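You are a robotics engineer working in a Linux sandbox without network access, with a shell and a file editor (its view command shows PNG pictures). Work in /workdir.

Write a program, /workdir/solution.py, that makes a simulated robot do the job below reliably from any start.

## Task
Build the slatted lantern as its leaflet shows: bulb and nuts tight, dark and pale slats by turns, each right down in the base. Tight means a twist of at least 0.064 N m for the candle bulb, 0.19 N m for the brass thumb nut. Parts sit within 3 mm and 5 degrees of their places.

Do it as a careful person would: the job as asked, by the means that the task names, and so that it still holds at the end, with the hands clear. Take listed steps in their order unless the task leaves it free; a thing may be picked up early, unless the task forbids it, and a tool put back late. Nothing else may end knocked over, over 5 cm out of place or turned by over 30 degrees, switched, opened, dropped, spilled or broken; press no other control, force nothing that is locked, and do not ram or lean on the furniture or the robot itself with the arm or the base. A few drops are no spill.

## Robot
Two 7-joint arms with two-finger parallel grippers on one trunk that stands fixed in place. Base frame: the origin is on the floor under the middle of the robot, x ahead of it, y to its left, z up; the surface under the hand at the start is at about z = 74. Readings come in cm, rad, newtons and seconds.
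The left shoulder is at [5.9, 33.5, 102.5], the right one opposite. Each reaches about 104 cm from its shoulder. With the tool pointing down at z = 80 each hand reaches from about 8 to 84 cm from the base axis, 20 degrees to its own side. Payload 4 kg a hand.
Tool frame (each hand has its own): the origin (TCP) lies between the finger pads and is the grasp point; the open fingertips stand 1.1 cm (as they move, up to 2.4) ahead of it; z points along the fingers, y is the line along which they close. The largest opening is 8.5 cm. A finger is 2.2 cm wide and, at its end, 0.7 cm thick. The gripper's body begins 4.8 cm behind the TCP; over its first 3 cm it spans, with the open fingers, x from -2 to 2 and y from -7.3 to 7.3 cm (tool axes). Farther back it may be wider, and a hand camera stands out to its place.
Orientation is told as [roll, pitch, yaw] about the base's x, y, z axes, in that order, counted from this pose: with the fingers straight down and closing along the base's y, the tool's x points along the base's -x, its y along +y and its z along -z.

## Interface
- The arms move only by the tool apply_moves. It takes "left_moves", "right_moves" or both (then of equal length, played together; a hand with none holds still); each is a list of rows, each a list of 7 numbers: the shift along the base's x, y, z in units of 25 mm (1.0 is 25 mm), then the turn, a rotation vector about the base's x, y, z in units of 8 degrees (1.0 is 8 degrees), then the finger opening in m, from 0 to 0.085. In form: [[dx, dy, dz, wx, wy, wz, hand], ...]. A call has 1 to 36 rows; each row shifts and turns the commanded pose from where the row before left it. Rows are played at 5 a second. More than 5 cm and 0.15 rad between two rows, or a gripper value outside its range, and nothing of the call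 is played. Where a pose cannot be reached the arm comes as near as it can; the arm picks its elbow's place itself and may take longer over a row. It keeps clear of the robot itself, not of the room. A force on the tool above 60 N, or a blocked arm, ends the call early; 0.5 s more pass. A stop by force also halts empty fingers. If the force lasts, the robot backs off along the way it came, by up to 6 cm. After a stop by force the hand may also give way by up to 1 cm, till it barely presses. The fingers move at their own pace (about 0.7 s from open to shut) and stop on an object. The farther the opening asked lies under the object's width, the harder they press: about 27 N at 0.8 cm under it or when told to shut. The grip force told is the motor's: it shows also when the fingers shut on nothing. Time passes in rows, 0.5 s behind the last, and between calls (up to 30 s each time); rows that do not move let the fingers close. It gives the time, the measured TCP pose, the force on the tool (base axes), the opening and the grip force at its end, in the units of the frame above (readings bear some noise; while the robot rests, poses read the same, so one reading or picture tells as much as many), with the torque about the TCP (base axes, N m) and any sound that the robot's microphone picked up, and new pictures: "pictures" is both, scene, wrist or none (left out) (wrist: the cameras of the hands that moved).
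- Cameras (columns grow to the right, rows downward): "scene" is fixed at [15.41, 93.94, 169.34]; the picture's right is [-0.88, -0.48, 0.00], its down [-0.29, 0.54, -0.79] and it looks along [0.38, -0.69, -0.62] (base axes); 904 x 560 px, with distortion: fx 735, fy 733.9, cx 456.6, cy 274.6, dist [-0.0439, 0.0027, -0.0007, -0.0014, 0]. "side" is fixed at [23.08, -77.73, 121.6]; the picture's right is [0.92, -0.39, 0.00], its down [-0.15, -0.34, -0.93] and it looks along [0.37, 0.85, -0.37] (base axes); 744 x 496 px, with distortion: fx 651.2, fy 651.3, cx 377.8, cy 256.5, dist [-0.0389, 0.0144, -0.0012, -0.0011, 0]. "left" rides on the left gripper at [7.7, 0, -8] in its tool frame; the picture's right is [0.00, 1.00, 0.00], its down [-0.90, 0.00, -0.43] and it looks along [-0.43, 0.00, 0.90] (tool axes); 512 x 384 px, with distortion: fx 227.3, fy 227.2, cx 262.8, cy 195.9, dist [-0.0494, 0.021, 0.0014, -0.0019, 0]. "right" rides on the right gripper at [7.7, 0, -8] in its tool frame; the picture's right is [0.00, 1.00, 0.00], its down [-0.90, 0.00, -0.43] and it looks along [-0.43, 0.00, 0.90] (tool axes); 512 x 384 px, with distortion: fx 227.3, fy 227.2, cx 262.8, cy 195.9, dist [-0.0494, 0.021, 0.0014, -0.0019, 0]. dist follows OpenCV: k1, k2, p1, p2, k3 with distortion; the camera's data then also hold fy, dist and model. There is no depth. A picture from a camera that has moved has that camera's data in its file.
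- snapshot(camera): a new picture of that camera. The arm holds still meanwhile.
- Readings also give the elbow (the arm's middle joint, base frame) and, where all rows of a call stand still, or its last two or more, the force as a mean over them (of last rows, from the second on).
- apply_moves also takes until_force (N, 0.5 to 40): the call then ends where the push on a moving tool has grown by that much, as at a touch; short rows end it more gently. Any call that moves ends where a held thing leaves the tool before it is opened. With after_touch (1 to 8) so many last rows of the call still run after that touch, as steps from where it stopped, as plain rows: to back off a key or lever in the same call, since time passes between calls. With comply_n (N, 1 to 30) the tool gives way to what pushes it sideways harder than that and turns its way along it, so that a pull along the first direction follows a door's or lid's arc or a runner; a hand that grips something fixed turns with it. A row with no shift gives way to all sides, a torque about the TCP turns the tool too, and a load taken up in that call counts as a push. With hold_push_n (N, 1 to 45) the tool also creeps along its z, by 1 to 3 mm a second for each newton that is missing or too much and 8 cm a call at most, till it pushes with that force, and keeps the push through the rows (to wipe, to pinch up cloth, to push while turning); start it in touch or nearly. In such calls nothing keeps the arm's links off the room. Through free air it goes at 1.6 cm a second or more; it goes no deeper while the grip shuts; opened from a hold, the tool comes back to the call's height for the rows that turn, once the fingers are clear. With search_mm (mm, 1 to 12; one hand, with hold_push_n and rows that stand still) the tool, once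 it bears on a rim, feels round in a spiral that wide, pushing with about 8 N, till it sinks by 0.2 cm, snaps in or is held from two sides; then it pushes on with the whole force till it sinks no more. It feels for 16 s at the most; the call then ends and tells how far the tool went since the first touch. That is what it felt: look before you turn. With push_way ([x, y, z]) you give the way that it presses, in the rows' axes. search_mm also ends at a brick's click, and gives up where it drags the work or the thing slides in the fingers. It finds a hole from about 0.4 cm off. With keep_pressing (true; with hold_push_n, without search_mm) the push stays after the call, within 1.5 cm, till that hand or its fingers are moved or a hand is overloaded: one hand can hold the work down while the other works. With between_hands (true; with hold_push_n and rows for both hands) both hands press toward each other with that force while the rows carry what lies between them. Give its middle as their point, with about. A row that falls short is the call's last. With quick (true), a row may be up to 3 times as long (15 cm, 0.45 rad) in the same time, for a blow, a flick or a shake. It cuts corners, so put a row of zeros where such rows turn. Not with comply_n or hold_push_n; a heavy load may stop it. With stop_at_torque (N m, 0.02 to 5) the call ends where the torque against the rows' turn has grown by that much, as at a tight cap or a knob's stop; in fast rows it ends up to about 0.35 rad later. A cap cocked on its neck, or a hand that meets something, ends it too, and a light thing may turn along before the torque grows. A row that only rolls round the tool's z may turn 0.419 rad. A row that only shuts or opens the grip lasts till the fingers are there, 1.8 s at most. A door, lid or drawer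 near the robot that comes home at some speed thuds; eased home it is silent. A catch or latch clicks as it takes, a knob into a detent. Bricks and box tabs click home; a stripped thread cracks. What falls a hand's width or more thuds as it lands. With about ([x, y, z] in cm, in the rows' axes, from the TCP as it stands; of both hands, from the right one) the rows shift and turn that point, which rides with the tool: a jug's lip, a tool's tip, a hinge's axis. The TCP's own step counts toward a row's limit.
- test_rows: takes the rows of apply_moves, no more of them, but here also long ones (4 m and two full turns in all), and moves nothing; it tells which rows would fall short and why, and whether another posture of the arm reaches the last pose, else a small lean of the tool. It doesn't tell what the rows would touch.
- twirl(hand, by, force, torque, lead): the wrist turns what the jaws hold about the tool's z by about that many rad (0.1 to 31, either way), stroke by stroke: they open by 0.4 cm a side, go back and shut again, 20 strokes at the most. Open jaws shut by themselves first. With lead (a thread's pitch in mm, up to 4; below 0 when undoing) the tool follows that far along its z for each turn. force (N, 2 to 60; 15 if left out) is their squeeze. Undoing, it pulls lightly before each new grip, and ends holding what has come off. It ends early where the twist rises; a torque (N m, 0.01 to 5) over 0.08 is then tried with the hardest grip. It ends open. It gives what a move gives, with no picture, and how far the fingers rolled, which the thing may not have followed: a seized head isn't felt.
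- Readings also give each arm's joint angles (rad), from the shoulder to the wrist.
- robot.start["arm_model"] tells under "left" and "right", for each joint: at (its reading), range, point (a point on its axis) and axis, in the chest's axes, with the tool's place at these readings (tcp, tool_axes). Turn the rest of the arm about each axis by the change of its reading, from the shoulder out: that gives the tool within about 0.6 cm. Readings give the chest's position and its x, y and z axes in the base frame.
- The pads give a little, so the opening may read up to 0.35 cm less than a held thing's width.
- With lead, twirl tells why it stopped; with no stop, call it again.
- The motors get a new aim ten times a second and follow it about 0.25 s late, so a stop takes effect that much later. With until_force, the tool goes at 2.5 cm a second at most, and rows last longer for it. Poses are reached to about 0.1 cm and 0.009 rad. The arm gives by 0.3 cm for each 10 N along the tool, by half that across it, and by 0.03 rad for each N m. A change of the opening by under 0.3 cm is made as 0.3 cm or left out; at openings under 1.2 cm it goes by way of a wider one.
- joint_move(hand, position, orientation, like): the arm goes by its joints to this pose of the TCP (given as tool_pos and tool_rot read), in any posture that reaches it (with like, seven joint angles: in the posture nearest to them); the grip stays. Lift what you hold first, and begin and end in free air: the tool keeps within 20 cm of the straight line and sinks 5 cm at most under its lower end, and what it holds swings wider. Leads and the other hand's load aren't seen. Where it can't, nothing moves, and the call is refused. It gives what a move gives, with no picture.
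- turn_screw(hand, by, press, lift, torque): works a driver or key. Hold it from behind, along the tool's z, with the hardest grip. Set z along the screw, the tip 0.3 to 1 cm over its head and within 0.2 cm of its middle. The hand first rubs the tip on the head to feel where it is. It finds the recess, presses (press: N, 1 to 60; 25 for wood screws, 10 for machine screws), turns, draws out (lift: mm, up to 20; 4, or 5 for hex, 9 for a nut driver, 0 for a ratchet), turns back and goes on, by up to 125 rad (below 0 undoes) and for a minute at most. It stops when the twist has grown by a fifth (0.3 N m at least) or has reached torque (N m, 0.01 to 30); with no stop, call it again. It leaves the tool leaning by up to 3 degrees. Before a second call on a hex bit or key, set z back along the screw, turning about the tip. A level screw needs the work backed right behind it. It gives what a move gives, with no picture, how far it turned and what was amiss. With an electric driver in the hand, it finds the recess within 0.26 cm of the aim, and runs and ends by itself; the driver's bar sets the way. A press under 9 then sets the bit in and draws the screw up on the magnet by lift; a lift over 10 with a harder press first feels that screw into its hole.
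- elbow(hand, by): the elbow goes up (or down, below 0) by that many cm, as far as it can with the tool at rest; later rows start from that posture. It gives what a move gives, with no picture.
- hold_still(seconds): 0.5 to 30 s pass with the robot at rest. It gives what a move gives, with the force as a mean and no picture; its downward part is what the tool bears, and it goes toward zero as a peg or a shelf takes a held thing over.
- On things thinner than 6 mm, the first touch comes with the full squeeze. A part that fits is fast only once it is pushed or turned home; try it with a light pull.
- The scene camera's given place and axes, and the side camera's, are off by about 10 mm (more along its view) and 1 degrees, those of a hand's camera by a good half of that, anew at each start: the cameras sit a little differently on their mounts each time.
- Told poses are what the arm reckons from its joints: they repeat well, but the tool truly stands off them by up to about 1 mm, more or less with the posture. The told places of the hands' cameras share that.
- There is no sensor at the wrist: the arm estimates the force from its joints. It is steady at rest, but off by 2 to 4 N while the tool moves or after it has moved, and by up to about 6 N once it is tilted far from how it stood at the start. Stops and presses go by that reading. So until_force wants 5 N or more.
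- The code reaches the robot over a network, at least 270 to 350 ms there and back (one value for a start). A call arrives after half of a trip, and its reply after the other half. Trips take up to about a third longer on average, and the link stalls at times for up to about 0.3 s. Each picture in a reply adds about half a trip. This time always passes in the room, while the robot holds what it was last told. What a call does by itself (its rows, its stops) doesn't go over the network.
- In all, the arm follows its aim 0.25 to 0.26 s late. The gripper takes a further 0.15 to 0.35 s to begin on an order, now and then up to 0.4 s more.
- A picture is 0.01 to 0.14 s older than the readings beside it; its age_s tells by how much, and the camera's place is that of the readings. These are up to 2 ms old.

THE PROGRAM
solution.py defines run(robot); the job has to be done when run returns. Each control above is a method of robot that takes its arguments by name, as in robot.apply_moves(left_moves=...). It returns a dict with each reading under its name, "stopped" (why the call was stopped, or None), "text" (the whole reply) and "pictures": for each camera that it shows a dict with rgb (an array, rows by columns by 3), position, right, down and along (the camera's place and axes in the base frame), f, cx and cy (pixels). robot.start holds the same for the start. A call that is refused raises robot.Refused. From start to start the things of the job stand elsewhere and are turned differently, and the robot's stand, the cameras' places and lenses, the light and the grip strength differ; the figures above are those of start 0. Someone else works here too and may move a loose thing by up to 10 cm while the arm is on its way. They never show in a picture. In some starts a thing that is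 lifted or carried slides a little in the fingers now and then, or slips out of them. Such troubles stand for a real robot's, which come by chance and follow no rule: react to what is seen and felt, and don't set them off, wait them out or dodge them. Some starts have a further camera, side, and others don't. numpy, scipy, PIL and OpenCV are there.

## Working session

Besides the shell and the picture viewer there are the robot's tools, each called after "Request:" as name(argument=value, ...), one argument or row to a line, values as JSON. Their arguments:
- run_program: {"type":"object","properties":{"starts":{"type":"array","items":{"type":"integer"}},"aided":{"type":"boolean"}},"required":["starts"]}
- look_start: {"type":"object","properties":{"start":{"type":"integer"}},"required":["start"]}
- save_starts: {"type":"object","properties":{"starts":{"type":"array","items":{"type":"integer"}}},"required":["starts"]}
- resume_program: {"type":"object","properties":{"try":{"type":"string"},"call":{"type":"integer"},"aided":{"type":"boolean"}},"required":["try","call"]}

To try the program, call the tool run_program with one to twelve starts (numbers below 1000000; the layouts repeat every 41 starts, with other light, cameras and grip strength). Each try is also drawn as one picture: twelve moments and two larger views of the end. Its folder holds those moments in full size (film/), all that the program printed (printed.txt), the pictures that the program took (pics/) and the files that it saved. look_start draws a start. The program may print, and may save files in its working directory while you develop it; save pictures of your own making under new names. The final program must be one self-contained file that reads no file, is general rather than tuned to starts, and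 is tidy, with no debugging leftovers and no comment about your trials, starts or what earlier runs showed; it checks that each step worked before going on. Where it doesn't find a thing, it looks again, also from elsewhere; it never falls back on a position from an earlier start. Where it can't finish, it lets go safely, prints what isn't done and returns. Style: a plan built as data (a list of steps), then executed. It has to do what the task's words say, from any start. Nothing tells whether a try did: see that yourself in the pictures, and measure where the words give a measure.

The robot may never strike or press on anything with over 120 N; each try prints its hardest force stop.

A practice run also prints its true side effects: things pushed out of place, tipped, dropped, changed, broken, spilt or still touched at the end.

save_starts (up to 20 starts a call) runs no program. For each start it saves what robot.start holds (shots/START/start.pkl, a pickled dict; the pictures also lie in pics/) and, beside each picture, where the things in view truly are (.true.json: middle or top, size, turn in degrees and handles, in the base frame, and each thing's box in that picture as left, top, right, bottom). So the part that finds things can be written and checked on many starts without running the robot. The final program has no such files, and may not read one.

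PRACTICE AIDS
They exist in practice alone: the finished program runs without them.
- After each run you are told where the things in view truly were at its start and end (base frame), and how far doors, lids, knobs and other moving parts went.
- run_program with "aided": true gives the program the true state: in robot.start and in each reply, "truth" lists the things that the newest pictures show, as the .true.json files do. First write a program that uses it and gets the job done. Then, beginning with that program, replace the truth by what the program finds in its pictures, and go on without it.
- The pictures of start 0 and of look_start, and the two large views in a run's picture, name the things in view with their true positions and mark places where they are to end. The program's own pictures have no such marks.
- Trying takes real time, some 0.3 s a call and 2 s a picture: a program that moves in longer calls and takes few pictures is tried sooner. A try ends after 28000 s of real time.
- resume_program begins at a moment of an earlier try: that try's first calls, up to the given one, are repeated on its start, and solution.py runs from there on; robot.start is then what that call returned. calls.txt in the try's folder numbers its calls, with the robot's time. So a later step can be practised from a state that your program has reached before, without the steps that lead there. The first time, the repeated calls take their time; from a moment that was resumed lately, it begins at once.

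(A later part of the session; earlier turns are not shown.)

```bash
cd /workdir/dev; ls -la . src; wc -l src/*.py; cat mk.sh
```

```text
.:
total 312
drwxr-xr-x 5 agent agent  4096 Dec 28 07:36 .
drwxr-xr-x 8 agent agent  4096 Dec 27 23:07 ..
-rw-r--r-- 1 agent agent  1566 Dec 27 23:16 ba.py
drwxr-xr-x 2 agent agent  4096 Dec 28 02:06 cache
-rw-r--r-- 1 agent agent  2012 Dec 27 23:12 cam.py
-rw-r--r-- 1 agent agent   176 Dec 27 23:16 d4_left.npy
-rw-r--r-- 1 agent agent   176 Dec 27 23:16 d4_right.npy
-rw-r--r-- 1 agent agent  7815 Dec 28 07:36 dbg.py
-rw-r--r-- 1 agent agent  1085 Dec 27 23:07 e1.py
-rw-r--r-- 1 agent agent  1276 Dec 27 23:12 e2.py
-rw-r--r-- 1 agent agent  1573 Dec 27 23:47 e3.py
-rw-r--r-- 1 agent agent  1200 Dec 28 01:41 e4.py
-rw-r--r-- 1 agent agent  1218 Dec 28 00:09 e5.py
-rw-r--r-- 1 agent agent   791 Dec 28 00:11 e6.py
-rw-r--r-- 1 agent agent  1342 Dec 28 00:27 e7.py
-rw-r--r-- 1 agent agent   899 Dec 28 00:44 e8.py
-rw-r--r-- 1 agent agent  3181 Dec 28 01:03 e9.py
-rw-r--r-- 1 agent agent 25948 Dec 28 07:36 ed1.py
-rw-r--r-- 1 agent agent  2488 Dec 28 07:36 ed2.py
-rw-r--r-- 1 agent agent  6785 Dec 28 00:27 exp_common.py
-rwxr-xr-x 1 agent agent   344 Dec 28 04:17 lg
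-rw-r--r-- 1 agent agent  2122 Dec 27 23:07 lib0.py
-rwxr-xr-x 1 agent agent   116 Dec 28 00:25 mk.sh
-rw-r--r-- 1 agent agent   803 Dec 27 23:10 mont.py
-rwxr-xr-x 1 agent agent   317 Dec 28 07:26 mv.sh
-rw-r--r-- 1 agent agent  4745 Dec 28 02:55 o1.txt
-rw-r--r-- 1 agent agent  3129 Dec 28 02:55 o2.txt
-rw-r--r-- 1 agent agent  3777 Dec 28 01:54 off.py
-rw-r--r-- 1 agent agent  2790 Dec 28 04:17 rs.py
-rw-r--r-- 1 agent agent   439 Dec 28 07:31 sq.py
drwxr-xr-x 2 agent agent  4096 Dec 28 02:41 src
drwxr-xr-x 2 agent agent  4096 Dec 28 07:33 src_016
-rw-r--r-- 1 agent agent   789 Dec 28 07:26 st.py
-rw-r--r-- 1 agent agent  5933 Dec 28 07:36 stub.py
-rw-r--r-- 1 agent agent   279 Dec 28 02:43 sub.py
-rw-r--r-- 1 agent agent   739 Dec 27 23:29 t1.py
-rw-r--r-- 1 agent agent   526 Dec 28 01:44 t10.py
-rw-r--r-- 1 agent agent  1708 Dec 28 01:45 t11.py
-rw-r--r-- 1 agent agent  1028 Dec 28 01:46 t12.py
-rw-r--r-- 1 agent agent  1118 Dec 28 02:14 t13.py
-rw-r--r-- 1 agent agent   710 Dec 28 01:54 t14.py
-rw-r--r-- 1 agent agent   348 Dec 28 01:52 t15.py
-rw-r--r-- 1 agent agent   100 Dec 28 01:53 t16.py
-rw-r--r-- 1 agent agent   692 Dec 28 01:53 t17.py
-rw-r--r-- 1 agent agent  2628 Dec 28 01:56 t18.py
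-rw-r--r-- 1 agent agent   944 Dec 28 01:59 t19.py
-rw-r--r-- 1 agent agent  1346 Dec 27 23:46 t2.py
-rw-r--r-- 1 agent agent   954 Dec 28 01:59 t20.py
-rw-r--r-- 1 agent agent   831 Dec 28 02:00 t21.py
-rw-r--r-- 1 agent agent   859 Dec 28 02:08 t22.py
-rw-r--r-- 1 agent agent   624 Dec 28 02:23 t23.py
-rw-r--r-- 1 agent agent  1109 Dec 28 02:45 t24.py
-rw-r--r-- 1 agent agent   457 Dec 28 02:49 t25.py
-rw-r--r-- 1 agent agent  1133 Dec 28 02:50 t26.py
-rw-r--r-- 1 agent agent   935 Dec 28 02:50 t27.py
-rw-r--r-- 1 agent agent   304 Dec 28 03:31 t28.py
-rw-r--r-- 1 agent agent   767 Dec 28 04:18 t29.py
-rw-r--r-- 1 agent agent  1623 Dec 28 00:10 t3.py
-rw-r--r-- 1 agent agent   547 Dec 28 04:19 t30.py
-rw-r--r-- 1 agent agent   869 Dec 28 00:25 t4.py
-rw-r--r-- 1 agent agent  1036 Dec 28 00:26 t5.py
-rw-r--r-- 1 agent agent  2074 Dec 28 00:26 t6.py
-rw-r--r-- 1 agent agent  1107 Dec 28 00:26 t7.py
-rw-r--r-- 1 agent agent   433 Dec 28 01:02 t8.py
-rw-r--r-- 1 agent agent   315 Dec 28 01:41 t9.py
-rw-r--r-- 1 agent agent   813 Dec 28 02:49 top.py
-rw-r--r-- 1 agent agent   808 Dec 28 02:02 truthbench.py
-rw-r--r-- 1 agent agent   904 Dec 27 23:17 vt.py

src:
total 120
drwxr-xr-x 2 agent agent  4096 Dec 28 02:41 .
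drwxr-xr-x 5 agent agent  4096 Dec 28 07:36 ..
-rw-r--r-- 1 agent agent  9106 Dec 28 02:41 a_geom.py
-rw-r--r-- 1 agent agent 11640 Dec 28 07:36 b_arm.py
-rw-r--r-- 1 agent agent  8143 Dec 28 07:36 c_kit.py
-rw-r--r-- 1 agent agent 18891 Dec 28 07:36 d_plan.py
-rw-r--r-- 1 agent agent 16368 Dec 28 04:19 e_view.py
-rw-r--r-- 1 agent agent 11824 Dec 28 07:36 f_find.py
-rw-r--r-- 1 agent agent  6598 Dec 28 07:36 g_cell.py
-rw-r--r-- 1 agent agent 18494 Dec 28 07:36 h_steps.py
-rw-r--r-- 1 agent agent  3438 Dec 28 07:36 i_run.py
   228 src/a_geom.py
   232 src/b_arm.py
   157 src/c_kit.py
   344 src/d_plan.py
   287 src/e_view.py
   223 src/f_find.py
   141 src/g_cell.py
   413 src/h_steps.py
    85 src/i_run.py
  2110 total
#!/bin/bash
# mk.sh files... : src + files -> solution.py
cd /workdir/dev; cat src/[a-z]_*.py "$@" > ../solution.py
```

```bash
cd /workdir/dev; cat src/a_geom.py src/b_arm.py
```

```text
import math
from dataclasses import dataclass, field, replace
from functools import cached_property, lru_cache
from itertools import combinations, islice, product, takewhile

import cv2
import numpy as np
from scipy import ndimage
from scipy.optimize import least_squares
from scipy.spatial.transform import Rotation

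# ----------------------------------------------------------------------------------------------
# Poses and solids. Lengths are in cm, angles in rad; a pose is a 4 x 4 matrix.
# ----------------------------------------------------------------------------------------------

DEG = math.pi / 180
X, Y, Z = np.eye(3)
DOWN = np.diag([-1.0, 1.0, -1.0])


class Trouble(Exception):
    """A step did not work out."""


def unit(v):
    v = np.asarray(v, float)
    return v / np.maximum(np.linalg.norm(v, axis=-1, keepdims=True), 1e-12)


def length(v):
    return float(np.linalg.norm(v))


def wrap(angle, period=2 * math.pi):
    return (angle + period / 2) % period - period / 2


def turn(vector):
    return cv2.Rodrigues(np.asarray(vector, float))[0]


def turn_vector(matrix):
    return Rotation.from_matrix(matrix).as_rotvec()


def turn_between(a, b):
    """The smallest turn that takes direction a to direction b."""
    axis = np.cross(a, b)
    if length(axis) < 1e-9:
        return np.eye(3) if np.dot(a, b) > 0 else turn(math.pi * unit(np.cross(a, [0.3, 0.9, 0.1])))
    return turn(unit(axis) * math.atan2(length(axis), np.dot(a, b)))


def angle_between(a, b):
    return math.atan2(length(np.cross(a, b)), np.dot(a, b))


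def pose(position=(0, 0, 0), axes=None):
    result = np.eye(4)
    result[:3, 3] = position
    if axes is not None:
        result[:3, :3] = axes
    return result


def inverse(p):
    return pose(-p[:3, :3].T @ p[:3, 3], p[:3, :3].T)


def carry(p, points):
    return np.asarray(points, float) @ p[:3, :3].T + p[:3, 3]


def shifted(p, shift):
    return pose(shift) @ p


def turned(p, vector, about):
    return pose(about, turn(vector)) @ pose(-np.asarray(about)) @ p


def gap_between(a, b):
    """Distance and angle between two poses."""
    return length(a[:3, 3] - b[:3, 3]), length(turn_vector(a[:3, :3] @ b[:3, :3].T))


def heading(p):
    return math.atan2(p[1, 0], p[0, 0])


def tilt(p):
    return angle_between(p[:3, 2], Z)


def facing(yaw, lean):
    """Tool axes with the fingers leaning from straight down toward yaw; the camera trails."""
    return turn(yaw * Z) @ turn(-lean * Y) @ DOWN


@dataclass
class Solid:
    """A box, a cylinder along z or an ellipsoid, by its middle pose and its half sizes."""
    form: str
    place: np.ndarray
    half: np.ndarray
    bore: float = 0.0

    def at(self, p):
        return Solid(self.form, p @ self.place, self.half, self.bore)

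    def distance(self, points):
        local = (points - self.place[:3, 3]) @ self.place[:3, :3]
        if self.form == "egg":
            size = np.linalg.norm(local / self.half, axis=-1)
            return size * (size - 1) / np.maximum(np.linalg.norm(local / self.half ** 2, axis=-1), 1e-9)
        if self.form == "box":
            out = np.abs(local) - self.half
        else:
            out = np.stack([np.hypot(local[..., 0], local[..., 1]) - self.half[0],
                            np.abs(local[..., 2]) - self.half[2]], -1)
        return np.linalg.norm(np.maximum(out, 0), axis=-1) + np.minimum(out.max(-1), 0)

    def extent(self):
        reach = np.abs(self.place[:3, :3]) @ self.half
        return self.place[:3, 3] - reach, self.place[:3, 3] + reach

    def skin(self, spacing):
        """Points spread over the surface."""
        ticks = [np.linspace(-h, h, max(2, math.ceil(2 * h / spacing) + 1)) for h in self.half]
        if self.form == "box":
            points = np.stack(np.meshgrid(*ticks), -1).reshape(-1, 3)
            return carry(self.place, points[(np.abs(points) >= self.half - 1e-9).any(1)])
        count = max(8, math.ceil(2 * math.pi * self.half[0] / spacing))
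        angle, z = np.meshgrid(np.arange(count) * 2 * math.pi / count, ticks[2])
        radius = self.half[0] * (np.sqrt(np.maximum(1 - (z / self.half[2]) ** 2, 0)) if self.form == "egg" else 1)
        return carry(self.place, np.stack([radius * np.cos(angle), radius * np.sin(angle), z], -1).reshape(-1, 3))

    def blocks(self, eye, points, slack=0.08):
        """Which of the sight lines from the eye to the points pass through this solid."""
        half = np.maximum(self.half - slack, 0.02)
        start = (eye - self.place[:3, 3]) @ self.place[:3, :3] / half
        way = (points - eye) @ self.place[:3, :3] / half
        enter, leave = np.zeros(len(points)), np.ones(len(points))
        round_axes = {"box": 0, "rod": 2, "egg": 3}[self.form]
        if round_axes:
            s, w = start[:round_axes], way[:, :round_axes]
            a, b = np.maximum((w * w).sum(1), 1e-12), w @ s
            root = np.sqrt(np.maximum(b * b - a * (s @ s - 1), 0))
            enter, leave = np.maximum(enter, (-b - root) / a), np.minimum(leave, (-b + root) / a)
        for k in range(round_axes, 3):
            w = np.where(np.abs(way[:, k]) < 1e-9, 1e-9, way[:, k])
            near, far = (-1 - start[k]) / w, (1 - start[k]) / w
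            enter, leave = np.maximum(enter, np.minimum(near, far)), np.minimum(leave, np.maximum(near, far))
        blocked = leave > enter
        if self.bore:
            ends = [np.hypot(*(start[:2] + t[:, None] * way[:, :2]).T) * half[0] for t in (enter, leave)]
            blocked &= np.maximum(*ends) > self.bore + slack
        return blocked

    def outline(self, eye, spacing):
        """The edges that face the eye: points, directions, the way into the solid, and whether each is a contour."""
        eye, half, edges = carry(inverse(self.place), eye), self.half, []

        def ticks(size, least=1):
            count = max(least, round(size / spacing))
            return (np.arange(count)[:, None] + 0.5) / count

        def add(points, along, inward, faces):
            columns = [np.broadcast_to(v, points.shape) for v in (points, along, inward, np.reshape(faces, (-1, 1)))]
            edges.append(np.stack(columns, 1)[columns[3][:, 0] > 0])

        if self.form == "box":
            for k, a, b in product(range(3), (-1, 1), (-1, 1)):
                u, v, w = np.roll(np.eye(3), -k, 0) * [[1], [a], [b]]
                if half[k] > 0.1:
                    add(half * (v + w + (2 * ticks(2 * half[k]) - 1) * u), u, -v - w,
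                        sum(eye @ n > half @ np.abs(n) for n in (v, w)))
        else:
            angle = 2 * math.pi * ticks(2 * math.pi * half[0], 10)
            if self.form == "rod":
                out = np.cos(angle) * X + np.sin(angle) * Y
                for s in (-1, 1):
                    add(half * (out + s * Z), np.cross(Z, out), -out - s * Z, (out @ eye > half[0]) + int(s * eye[2] > half[2]))
                    side = math.atan2(eye[1], eye[0]) + s * math.acos(min(half[0] / max(length(eye[:2]), 1e-6), 1))
                    flank = np.array([math.cos(side), math.sin(side), 0])
                    add(half * (flank + (2 * ticks(2 * half[2]) - 1) * Z), Z, -flank, int(half[2] > 0.1 and length(eye[:2]) > half[0]))
            else:
                angle = 2 * math.pi * ticks(math.pi * (half[0] + half[2]))
                ahead, far = unit(eye / half), length(eye / half)
                side = unit(np.cross(ahead, (0.01, 0.02, 1)))
                out = np.cos(angle) * side + np.sin(angle) * np.cross(ahead, side)
                add(half * (ahead / far + math.sqrt(max(1 - far ** -2, 0)) * out), unit(half * np.cross(ahead, out)), -half * out, 1)
        edges, axes = np.concatenate(edges), self.place[:3, :3].T
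        return carry(self.place, edges[:, 0]), edges[:, 1] @ axes, edges[:, 2] @ axes, edges[:, 3, 0] == 1


def box(x, y, z):
    """A box between two bounds along each axis."""
    bounds = np.array([x, y, z], float)
    return Solid("box", pose(bounds.mean(1)), np.abs(bounds[:, 1] - bounds[:, 0]) / 2)


def rod(radius, low, high, x=0.0, y=0.0, form="rod", bore=0.0):
    return Solid(form, pose((x, y, (low + high) / 2)), np.array([radius, radius, (high - low) / 2]), bore)


def bar(a, b, half_x, half_y, form="box"):
    """A box or cylinder that runs from point a to point b."""
    a, b = np.asarray(a, float), np.asarray(b, float)
    return Solid(form, pose((a + b) / 2, turn_between(Z, unit(b - a))), np.array([half_x, half_y, length(b - a) / 2]))


def clearance(points, margins, solids, cap=1.5):
    """The least room, beyond their margins, between some points and some solids."""
    points = points.reshape(-1, 3)
    margins = np.resize(margins, len(points))
    reach = cap + margins.max()
    low, high = points.min(0) - reach, points.max(0) + reach
    least = cap
    for solid in solids:
        a, b = solid.extent()
        if (a > high).any() or (b < low).any():
            continue
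        near = ((points > a - reach) & (points < b + reach)).all(1)
        if near.any():
            least = min(least, (solid.distance(points[near]) - margins[near]).min())
    return least


# ----------------------------------------------------------------------------------------------
# The hand's shape, the arm's reach and its moves
# ----------------------------------------------------------------------------------------------

WIDEST = 8.5
FINGER_SOLIDS = 14                          # so many of the hand's solids lie ahead of its camera
FAR_REACH, NEAR_REACH = 72.6, 27.0          # shoulder to wrist
ROLL_RANGE = (-2.85, 3.3)                   # the last joint; the elbow swings out for the upper end
CAMERA_MOUNT = pose((7.7, 0, -8.05), turn(-0.445 * Y) @ turn(math.pi / 2 * Z))


def fingertip(opening):
    """How far the fingertips stand ahead of the TCP."""
    return 1.1 + 0.93 * (math.sqrt(5.715 ** 2 - (opening / 2 - 0.49) ** 2) - 4.3)


@lru_cache(None)
def hand_solids(opening):
    """The hand in its tool frame, as pairs of a solid and the room to keep round it."""
    tip, half = fingertip(opening), opening / 2
    knuckle = 5.2 + 0.16 * opening, -6.3 - 0.27 * opening
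    solids = []
    for s in (-1, 1):
        joint = (0, s * (half + 1.9), tip - 4.5)
        solids += [(box((-1.1, 1.1), (s * half, s * (half + 0.75)), (tip - 3.8, tip)), 0.08),
                   (box((-0.75, 0.75), (s * (half + 0.7), s * (half + 1.3)), (tip - 4.2, tip - 1.6)), 0.15),
                   (box((-1.9, 1.9), (s * (half + 0.1), s * (half + 1.6)), (tip - 5.3, tip - 3.9)), 0.25),
                   (box((-1.4, 1.4), (s * (half + 1.6), s * (half + 2.9)), (tip - 5.6, tip - 3.9)), 0.25),
                   (bar(joint, (0, s * knuckle[0], knuckle[1] - 0.6), 1.4, 0.7), 0.3),
                   (bar((0, s * (half + 0.8), tip - 4.8), (0, s * 1.3, -7.6), 1.9, 0.6), 0.3)]
    solids += [(box((-2, 2), (-4.2, 4.2), (-10, -6.5)), 0.4),
               (box((-2, 2), (-2, 2), (-6.5, -4.8)), 0.3),
               (rod(3.9, -22, -9.7), 0.4),
               (rod(4.7, -35, -22), 0.8),
               (box((-5.8, -2), (-1.7, 1.7), (-11.8, -8)), 0.4),
               (box((3.5, 7.4), (-4.6, 4.6), (-16.3, -13.4)), 0.5),
               (bar((3.6, 0, -12.1), (7.2, 0, -10.2), 0.6, 0.6), 0.5),
               (bar((7.65, 0, -8.3), (8.75, 0, -10.9), 1.3, 1.4), 0.6)]
    return solids


@lru_cache(None)
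def hand_skin(opening):
    """Points on the hand, and the room that each is to keep."""
    skins = [(solid.skin(0.75 if room < 0.2 else 1.0 if room < 0.7 else 1.8), room)
             for solid, room in hand_solids(opening)]
    return np.vstack([s for s, _ in skins]), np.concatenate([np.full(len(s), room) for s, room in skins])


def swing_and_yaw(axes):
    """Splits tool axes into a yaw about the vertical and the level turn that follows it."""
    swing = turn_between(-Z, axes[:, 2])
    return turn_vector(swing), heading(swing.T @ axes @ DOWN)


def line(a, b, step=2.0, turn_step=0.1):
    """Poses on the straight way from a to b, without a."""
    distance, angle = gap_between(a, b)
    count = max(1, math.ceil(max(distance / step, angle / turn_step)))
    vector = turn_vector(b[:3, :3] @ a[:3, :3].T)
    return [pose(a[:3, 3] + t * (b[:3, 3] - a[:3, 3]), turn(t * vector) @ a[:3, :3])
            for t in np.arange(1, count + 1) / count]


class Arm:
    """One arm: what it can reach, what it was last told, and its moves."""

    def __init__(self, robot, side):
        self.robot, self.side = robot, side
        self.sign = 1 if side == "left" else -1
        model = robot.start["arm_model"][side]
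        points = np.array(model["point"]) + robot.start["chest position"]
        tcp = np.array(model["tcp"]) + robot.start["chest position"]
        self.shoulder = points[1]
        self.links = length(points[3] - points[1]), length(points[5] - points[3]), length(tcp - points[5])
        self.read(robot.start)
        self.aim = self.tool.copy()
        self.grip = WIDEST
        self.held = None
        self.lens_error, self.white = np.eye(4), np.full(3, 150.0)
        self.flange = np.eye(3)
        self.flange = self.joint_axes(self.joints).T @ self.mirror(self.tool[:3, :3])

    def read(self, reply):
        def value(name):
            return np.array(reply[f"{self.side}_{name}"], float)
        self.reply = reply
        self.tool = pose(value("tool_pos"), Rotation.from_euler("xyz", value("tool_rot")).as_matrix() @ DOWN)
        self.force, self.torque = value("contact_force"), value("torque")
        self.opening, self.squeeze = float(value("opening")), float(value("finger_force"))
        self.joints, self.elbow = value("joint angles"), value("elbow")

    # Reach

    def mirror(self, axes):
        flip = np.diag([1.0, self.sign, 1.0])
        return flip @ axes @ flip

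    @staticmethod
    def joint_axes(joints):
        axes = np.eye(3)
        for angle, axis in zip(joints, (-Z, Y, Z, Y, Z, Y, Z)):
            axes = axes @ turn(angle * axis)
        return axes

    def wrist(self, tool):
        return tool[:3, 3] - self.links[2] * tool[:3, 2]

    def stretch(self, tool):
        return length(self.wrist(tool) - self.shoulder)

    def elbow_for(self, tool, swivel=0.5):
        """Where the elbow is when it is swung outward from its highest place by the swivel."""
        upper, fore, _ = self.links
        span = min(max(self.stretch(tool), 12.0), upper + fore - 0.01)
        along = unit(self.wrist(tool) - self.shoulder)
        out = unit(np.cross(Z, along))
        foot = (upper ** 2 - fore ** 2 + span ** 2) / (2 * span)
        away = math.cos(swivel) * np.cross(along, out) + math.sin(swivel) * self.sign * out
        return self.shoulder + foot * along + math.sqrt(upper ** 2 - foot ** 2) * away

    def wrist_joints(self, tool):
        """The bend of the wrist and the roll of the last joint in the usual posture."""
        flip = np.array([1.0, self.sign, 1.0])
        fore = unit(self.wrist(tool) - self.elbow_for(tool)) * flip
        local = (self.mirror(tool[:3, :3]) @ self.flange.T).T @ fore
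        roll = math.atan2(local[1], -local[0])
        return math.acos(np.clip(local[2], -1, 1)), (roll - ROLL_RANGE[1]) % (2 * math.pi) + ROLL_RANGE[1] - 2 * math.pi

    def strain(self, tool):
        """0 for an easy pose, rising to 1 at the limit of what the arm can do."""
        stretch = self.stretch(tool)
        bend, roll = self.wrist_joints(tool)
        return max(0.0, (stretch - FAR_REACH) / 4 + 1, (NEAR_REACH - stretch) / 6 + 1, (bend - 1.65) / 0.3,
                   (0.7 - bend) / 0.4, (roll - ROLL_RANGE[1]) / 0.5 + 1, (ROLL_RANGE[0] - roll) / 0.3 + 1)

    def within_reach(self, tool):
        """The pose, leaned toward the shoulder about its TCP as far as the reach demands."""
        inward = self.shoulder - tool[:3, 3]
        for _ in range(60):
            if self.stretch(tool) <= FAR_REACH and self.wrist_joints(tool)[0] < 1.92:
                break
            tool = turned(tool, DEG * unit(np.cross(-tool[:3, 2], inward)), tool[:3, 3])
        return tool

    def sweep(self, a, b):
        """Poses from a to b that roll the hand the way round that its last joint allows."""
        (swing_a, yaw_a), (swing_b, yaw_b) = swing_and_yaw(a[:3, :3]), swing_and_yaw(b[:3, :3])
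        first = self.wrist_joints(a)[1]
        if a is self.tool:
            first = self.joints[6] + wrap(first - self.joints[6])
        for pace, extra in product((1, 0.5, 2), (0, 2 * math.pi, -2 * math.pi)):
            yaw = wrap(yaw_b - yaw_a) + extra
            count = max(1, math.ceil(max(length(b[:3, 3] - a[:3, 3]) / 4, (abs(yaw) + length(swing_b - swing_a)) / 0.14)))
            path = [self.within_reach(pose(a[:3, 3] + t ** pace * (b[:3, 3] - a[:3, 3]),
                                           turn(swing_a + t ** pace * (swing_b - swing_a)) @ facing(yaw_a + t * yaw, 0)))
                    for t in np.arange(1, count + 1) / count]
            rolls = [first] + [self.wrist_joints(p)[1] for p in path]
            steady = np.unwrap(rolls)
            if abs(steady[-1] - rolls[-1]) < 1 and min(first, ROLL_RANGE[0]) - 0.15 < steady.min() <= steady.max() < max(first, ROLL_RANGE[1]) + 0.15:
                return path
        return None

    def forearm(self, tool=None):
        if tool is None:
            return bar(self.wrist(self.tool), self.elbow, 5, 5, "rod")
        return bar(self.wrist(tool), self.elbow_for(tool), 5, 5, "rod")

    def solids(self, tool=None, opening=None):
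        """The hand and the forearm, where they stand or at a pose."""
        hand = hand_solids(round(self.opening if opening is None else opening, 1))
        return [solid.at(self.tool if tool is None else tool) for solid, _ in hand] + [self.forearm(tool)]

    def load(self):
        """Where the held part is."""
        return self.tool @ self.held.offset

    def grips_something(self, width):
        return width - 0.3 < self.opening < width + 0.45

    # Moves

    def rows(self, path, rest=0, quick=False):
        rows, last = [], self.aim
        for goal in path:
            for p in line(last, goal, 4.8, 0.3 if quick else 0.145):
                rows.append([*((p[:3, 3] - last[:3, 3]) / 2.5), *(turn_vector(p[:3, :3] @ last[:3, :3].T) / (8 * DEG))])
                last = p
        return [[float(v) for v in (*row, self.grip / 100)] for row in rows + [[0] * 6] * rest]

    def follow(self, path, rest=0, **options):
        """Plays a path; tells why it ended early, or None."""
        rows = self.rows(path, rest, "quick" in options)
        size = math.ceil(len(rows) / math.ceil(len(rows) / 36))
        for first in range(0, len(rows), size):
            self.read(self.robot.apply_moves(**{f"{self.side}_moves": rows[first:first + size]}, **options))
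            if self.reply["stopped"]:
                break
        goal = path[-1] if path else self.aim
        distance, angle = gap_between(self.tool, goal)
        missed = "the arm fell short" if distance > 1.2 or angle > 0.07 else None
        self.aim = self.tool.copy() if self.reply["stopped"] or missed else goal.copy()
        return self.reply["stopped"] or missed

    def go(self, path, **options):
        """Plays a path through free air."""
        self.aim = self.tool.copy()
        why = self.follow(path, **options) if path else None
        if why:
            raise Trouble(f"the {self.side} arm stopped: {why}")
        if self.held and not self.grips_something(self.held.width):
            raise Trouble(f"the {self.held.part.kind.name} slipped out of the {self.side} hand")

    def nudge(self, goal, step=2.0, **options):
        """A straight move by which the measured pose is to get to the goal; the arm's aims lie 1 mm and 0.5 deg apart."""
        swing = turn_vector(goal[:3, :3] @ self.tool[:3, :3].T)
        axes = turn(swing * (np.abs(swing) > 0.33 * DEG)) @ self.aim[:3, :3]
        return self.follow(line(self.aim, pose(self.aim[:3, 3] + np.round(goal[:3, 3] - self.tool[:3, 3], 1), axes), step), **options)

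    def unwind(self):
        """Brings a shoulder that is folded over backward into the usual posture, in which the arm reaches farther."""
        if self.joints[1] < 0 and abs(self.joints[0]) > math.pi / 2:
            self.go(line(self.tool, shifted(self.tool, max(110 - self.tool[2, 3], 0) * Z)))
            like = wrap(self.joints * (1, -1, 1, 1, 1, 1, 1) + (math.pi, 0, math.pi, 0, 0, 0, 0))
            self.read(self.robot.joint_move(hand=self.side, position=self.reply[f"{self.side}_tool_pos"],
                                            orientation=self.reply[f"{self.side}_tool_rot"], like=like.tolist()))
            self.aim = self.tool.copy()

        self.grip = min(max(opening, 0.0), WIDEST)
        self.follow([], rest=1)
```

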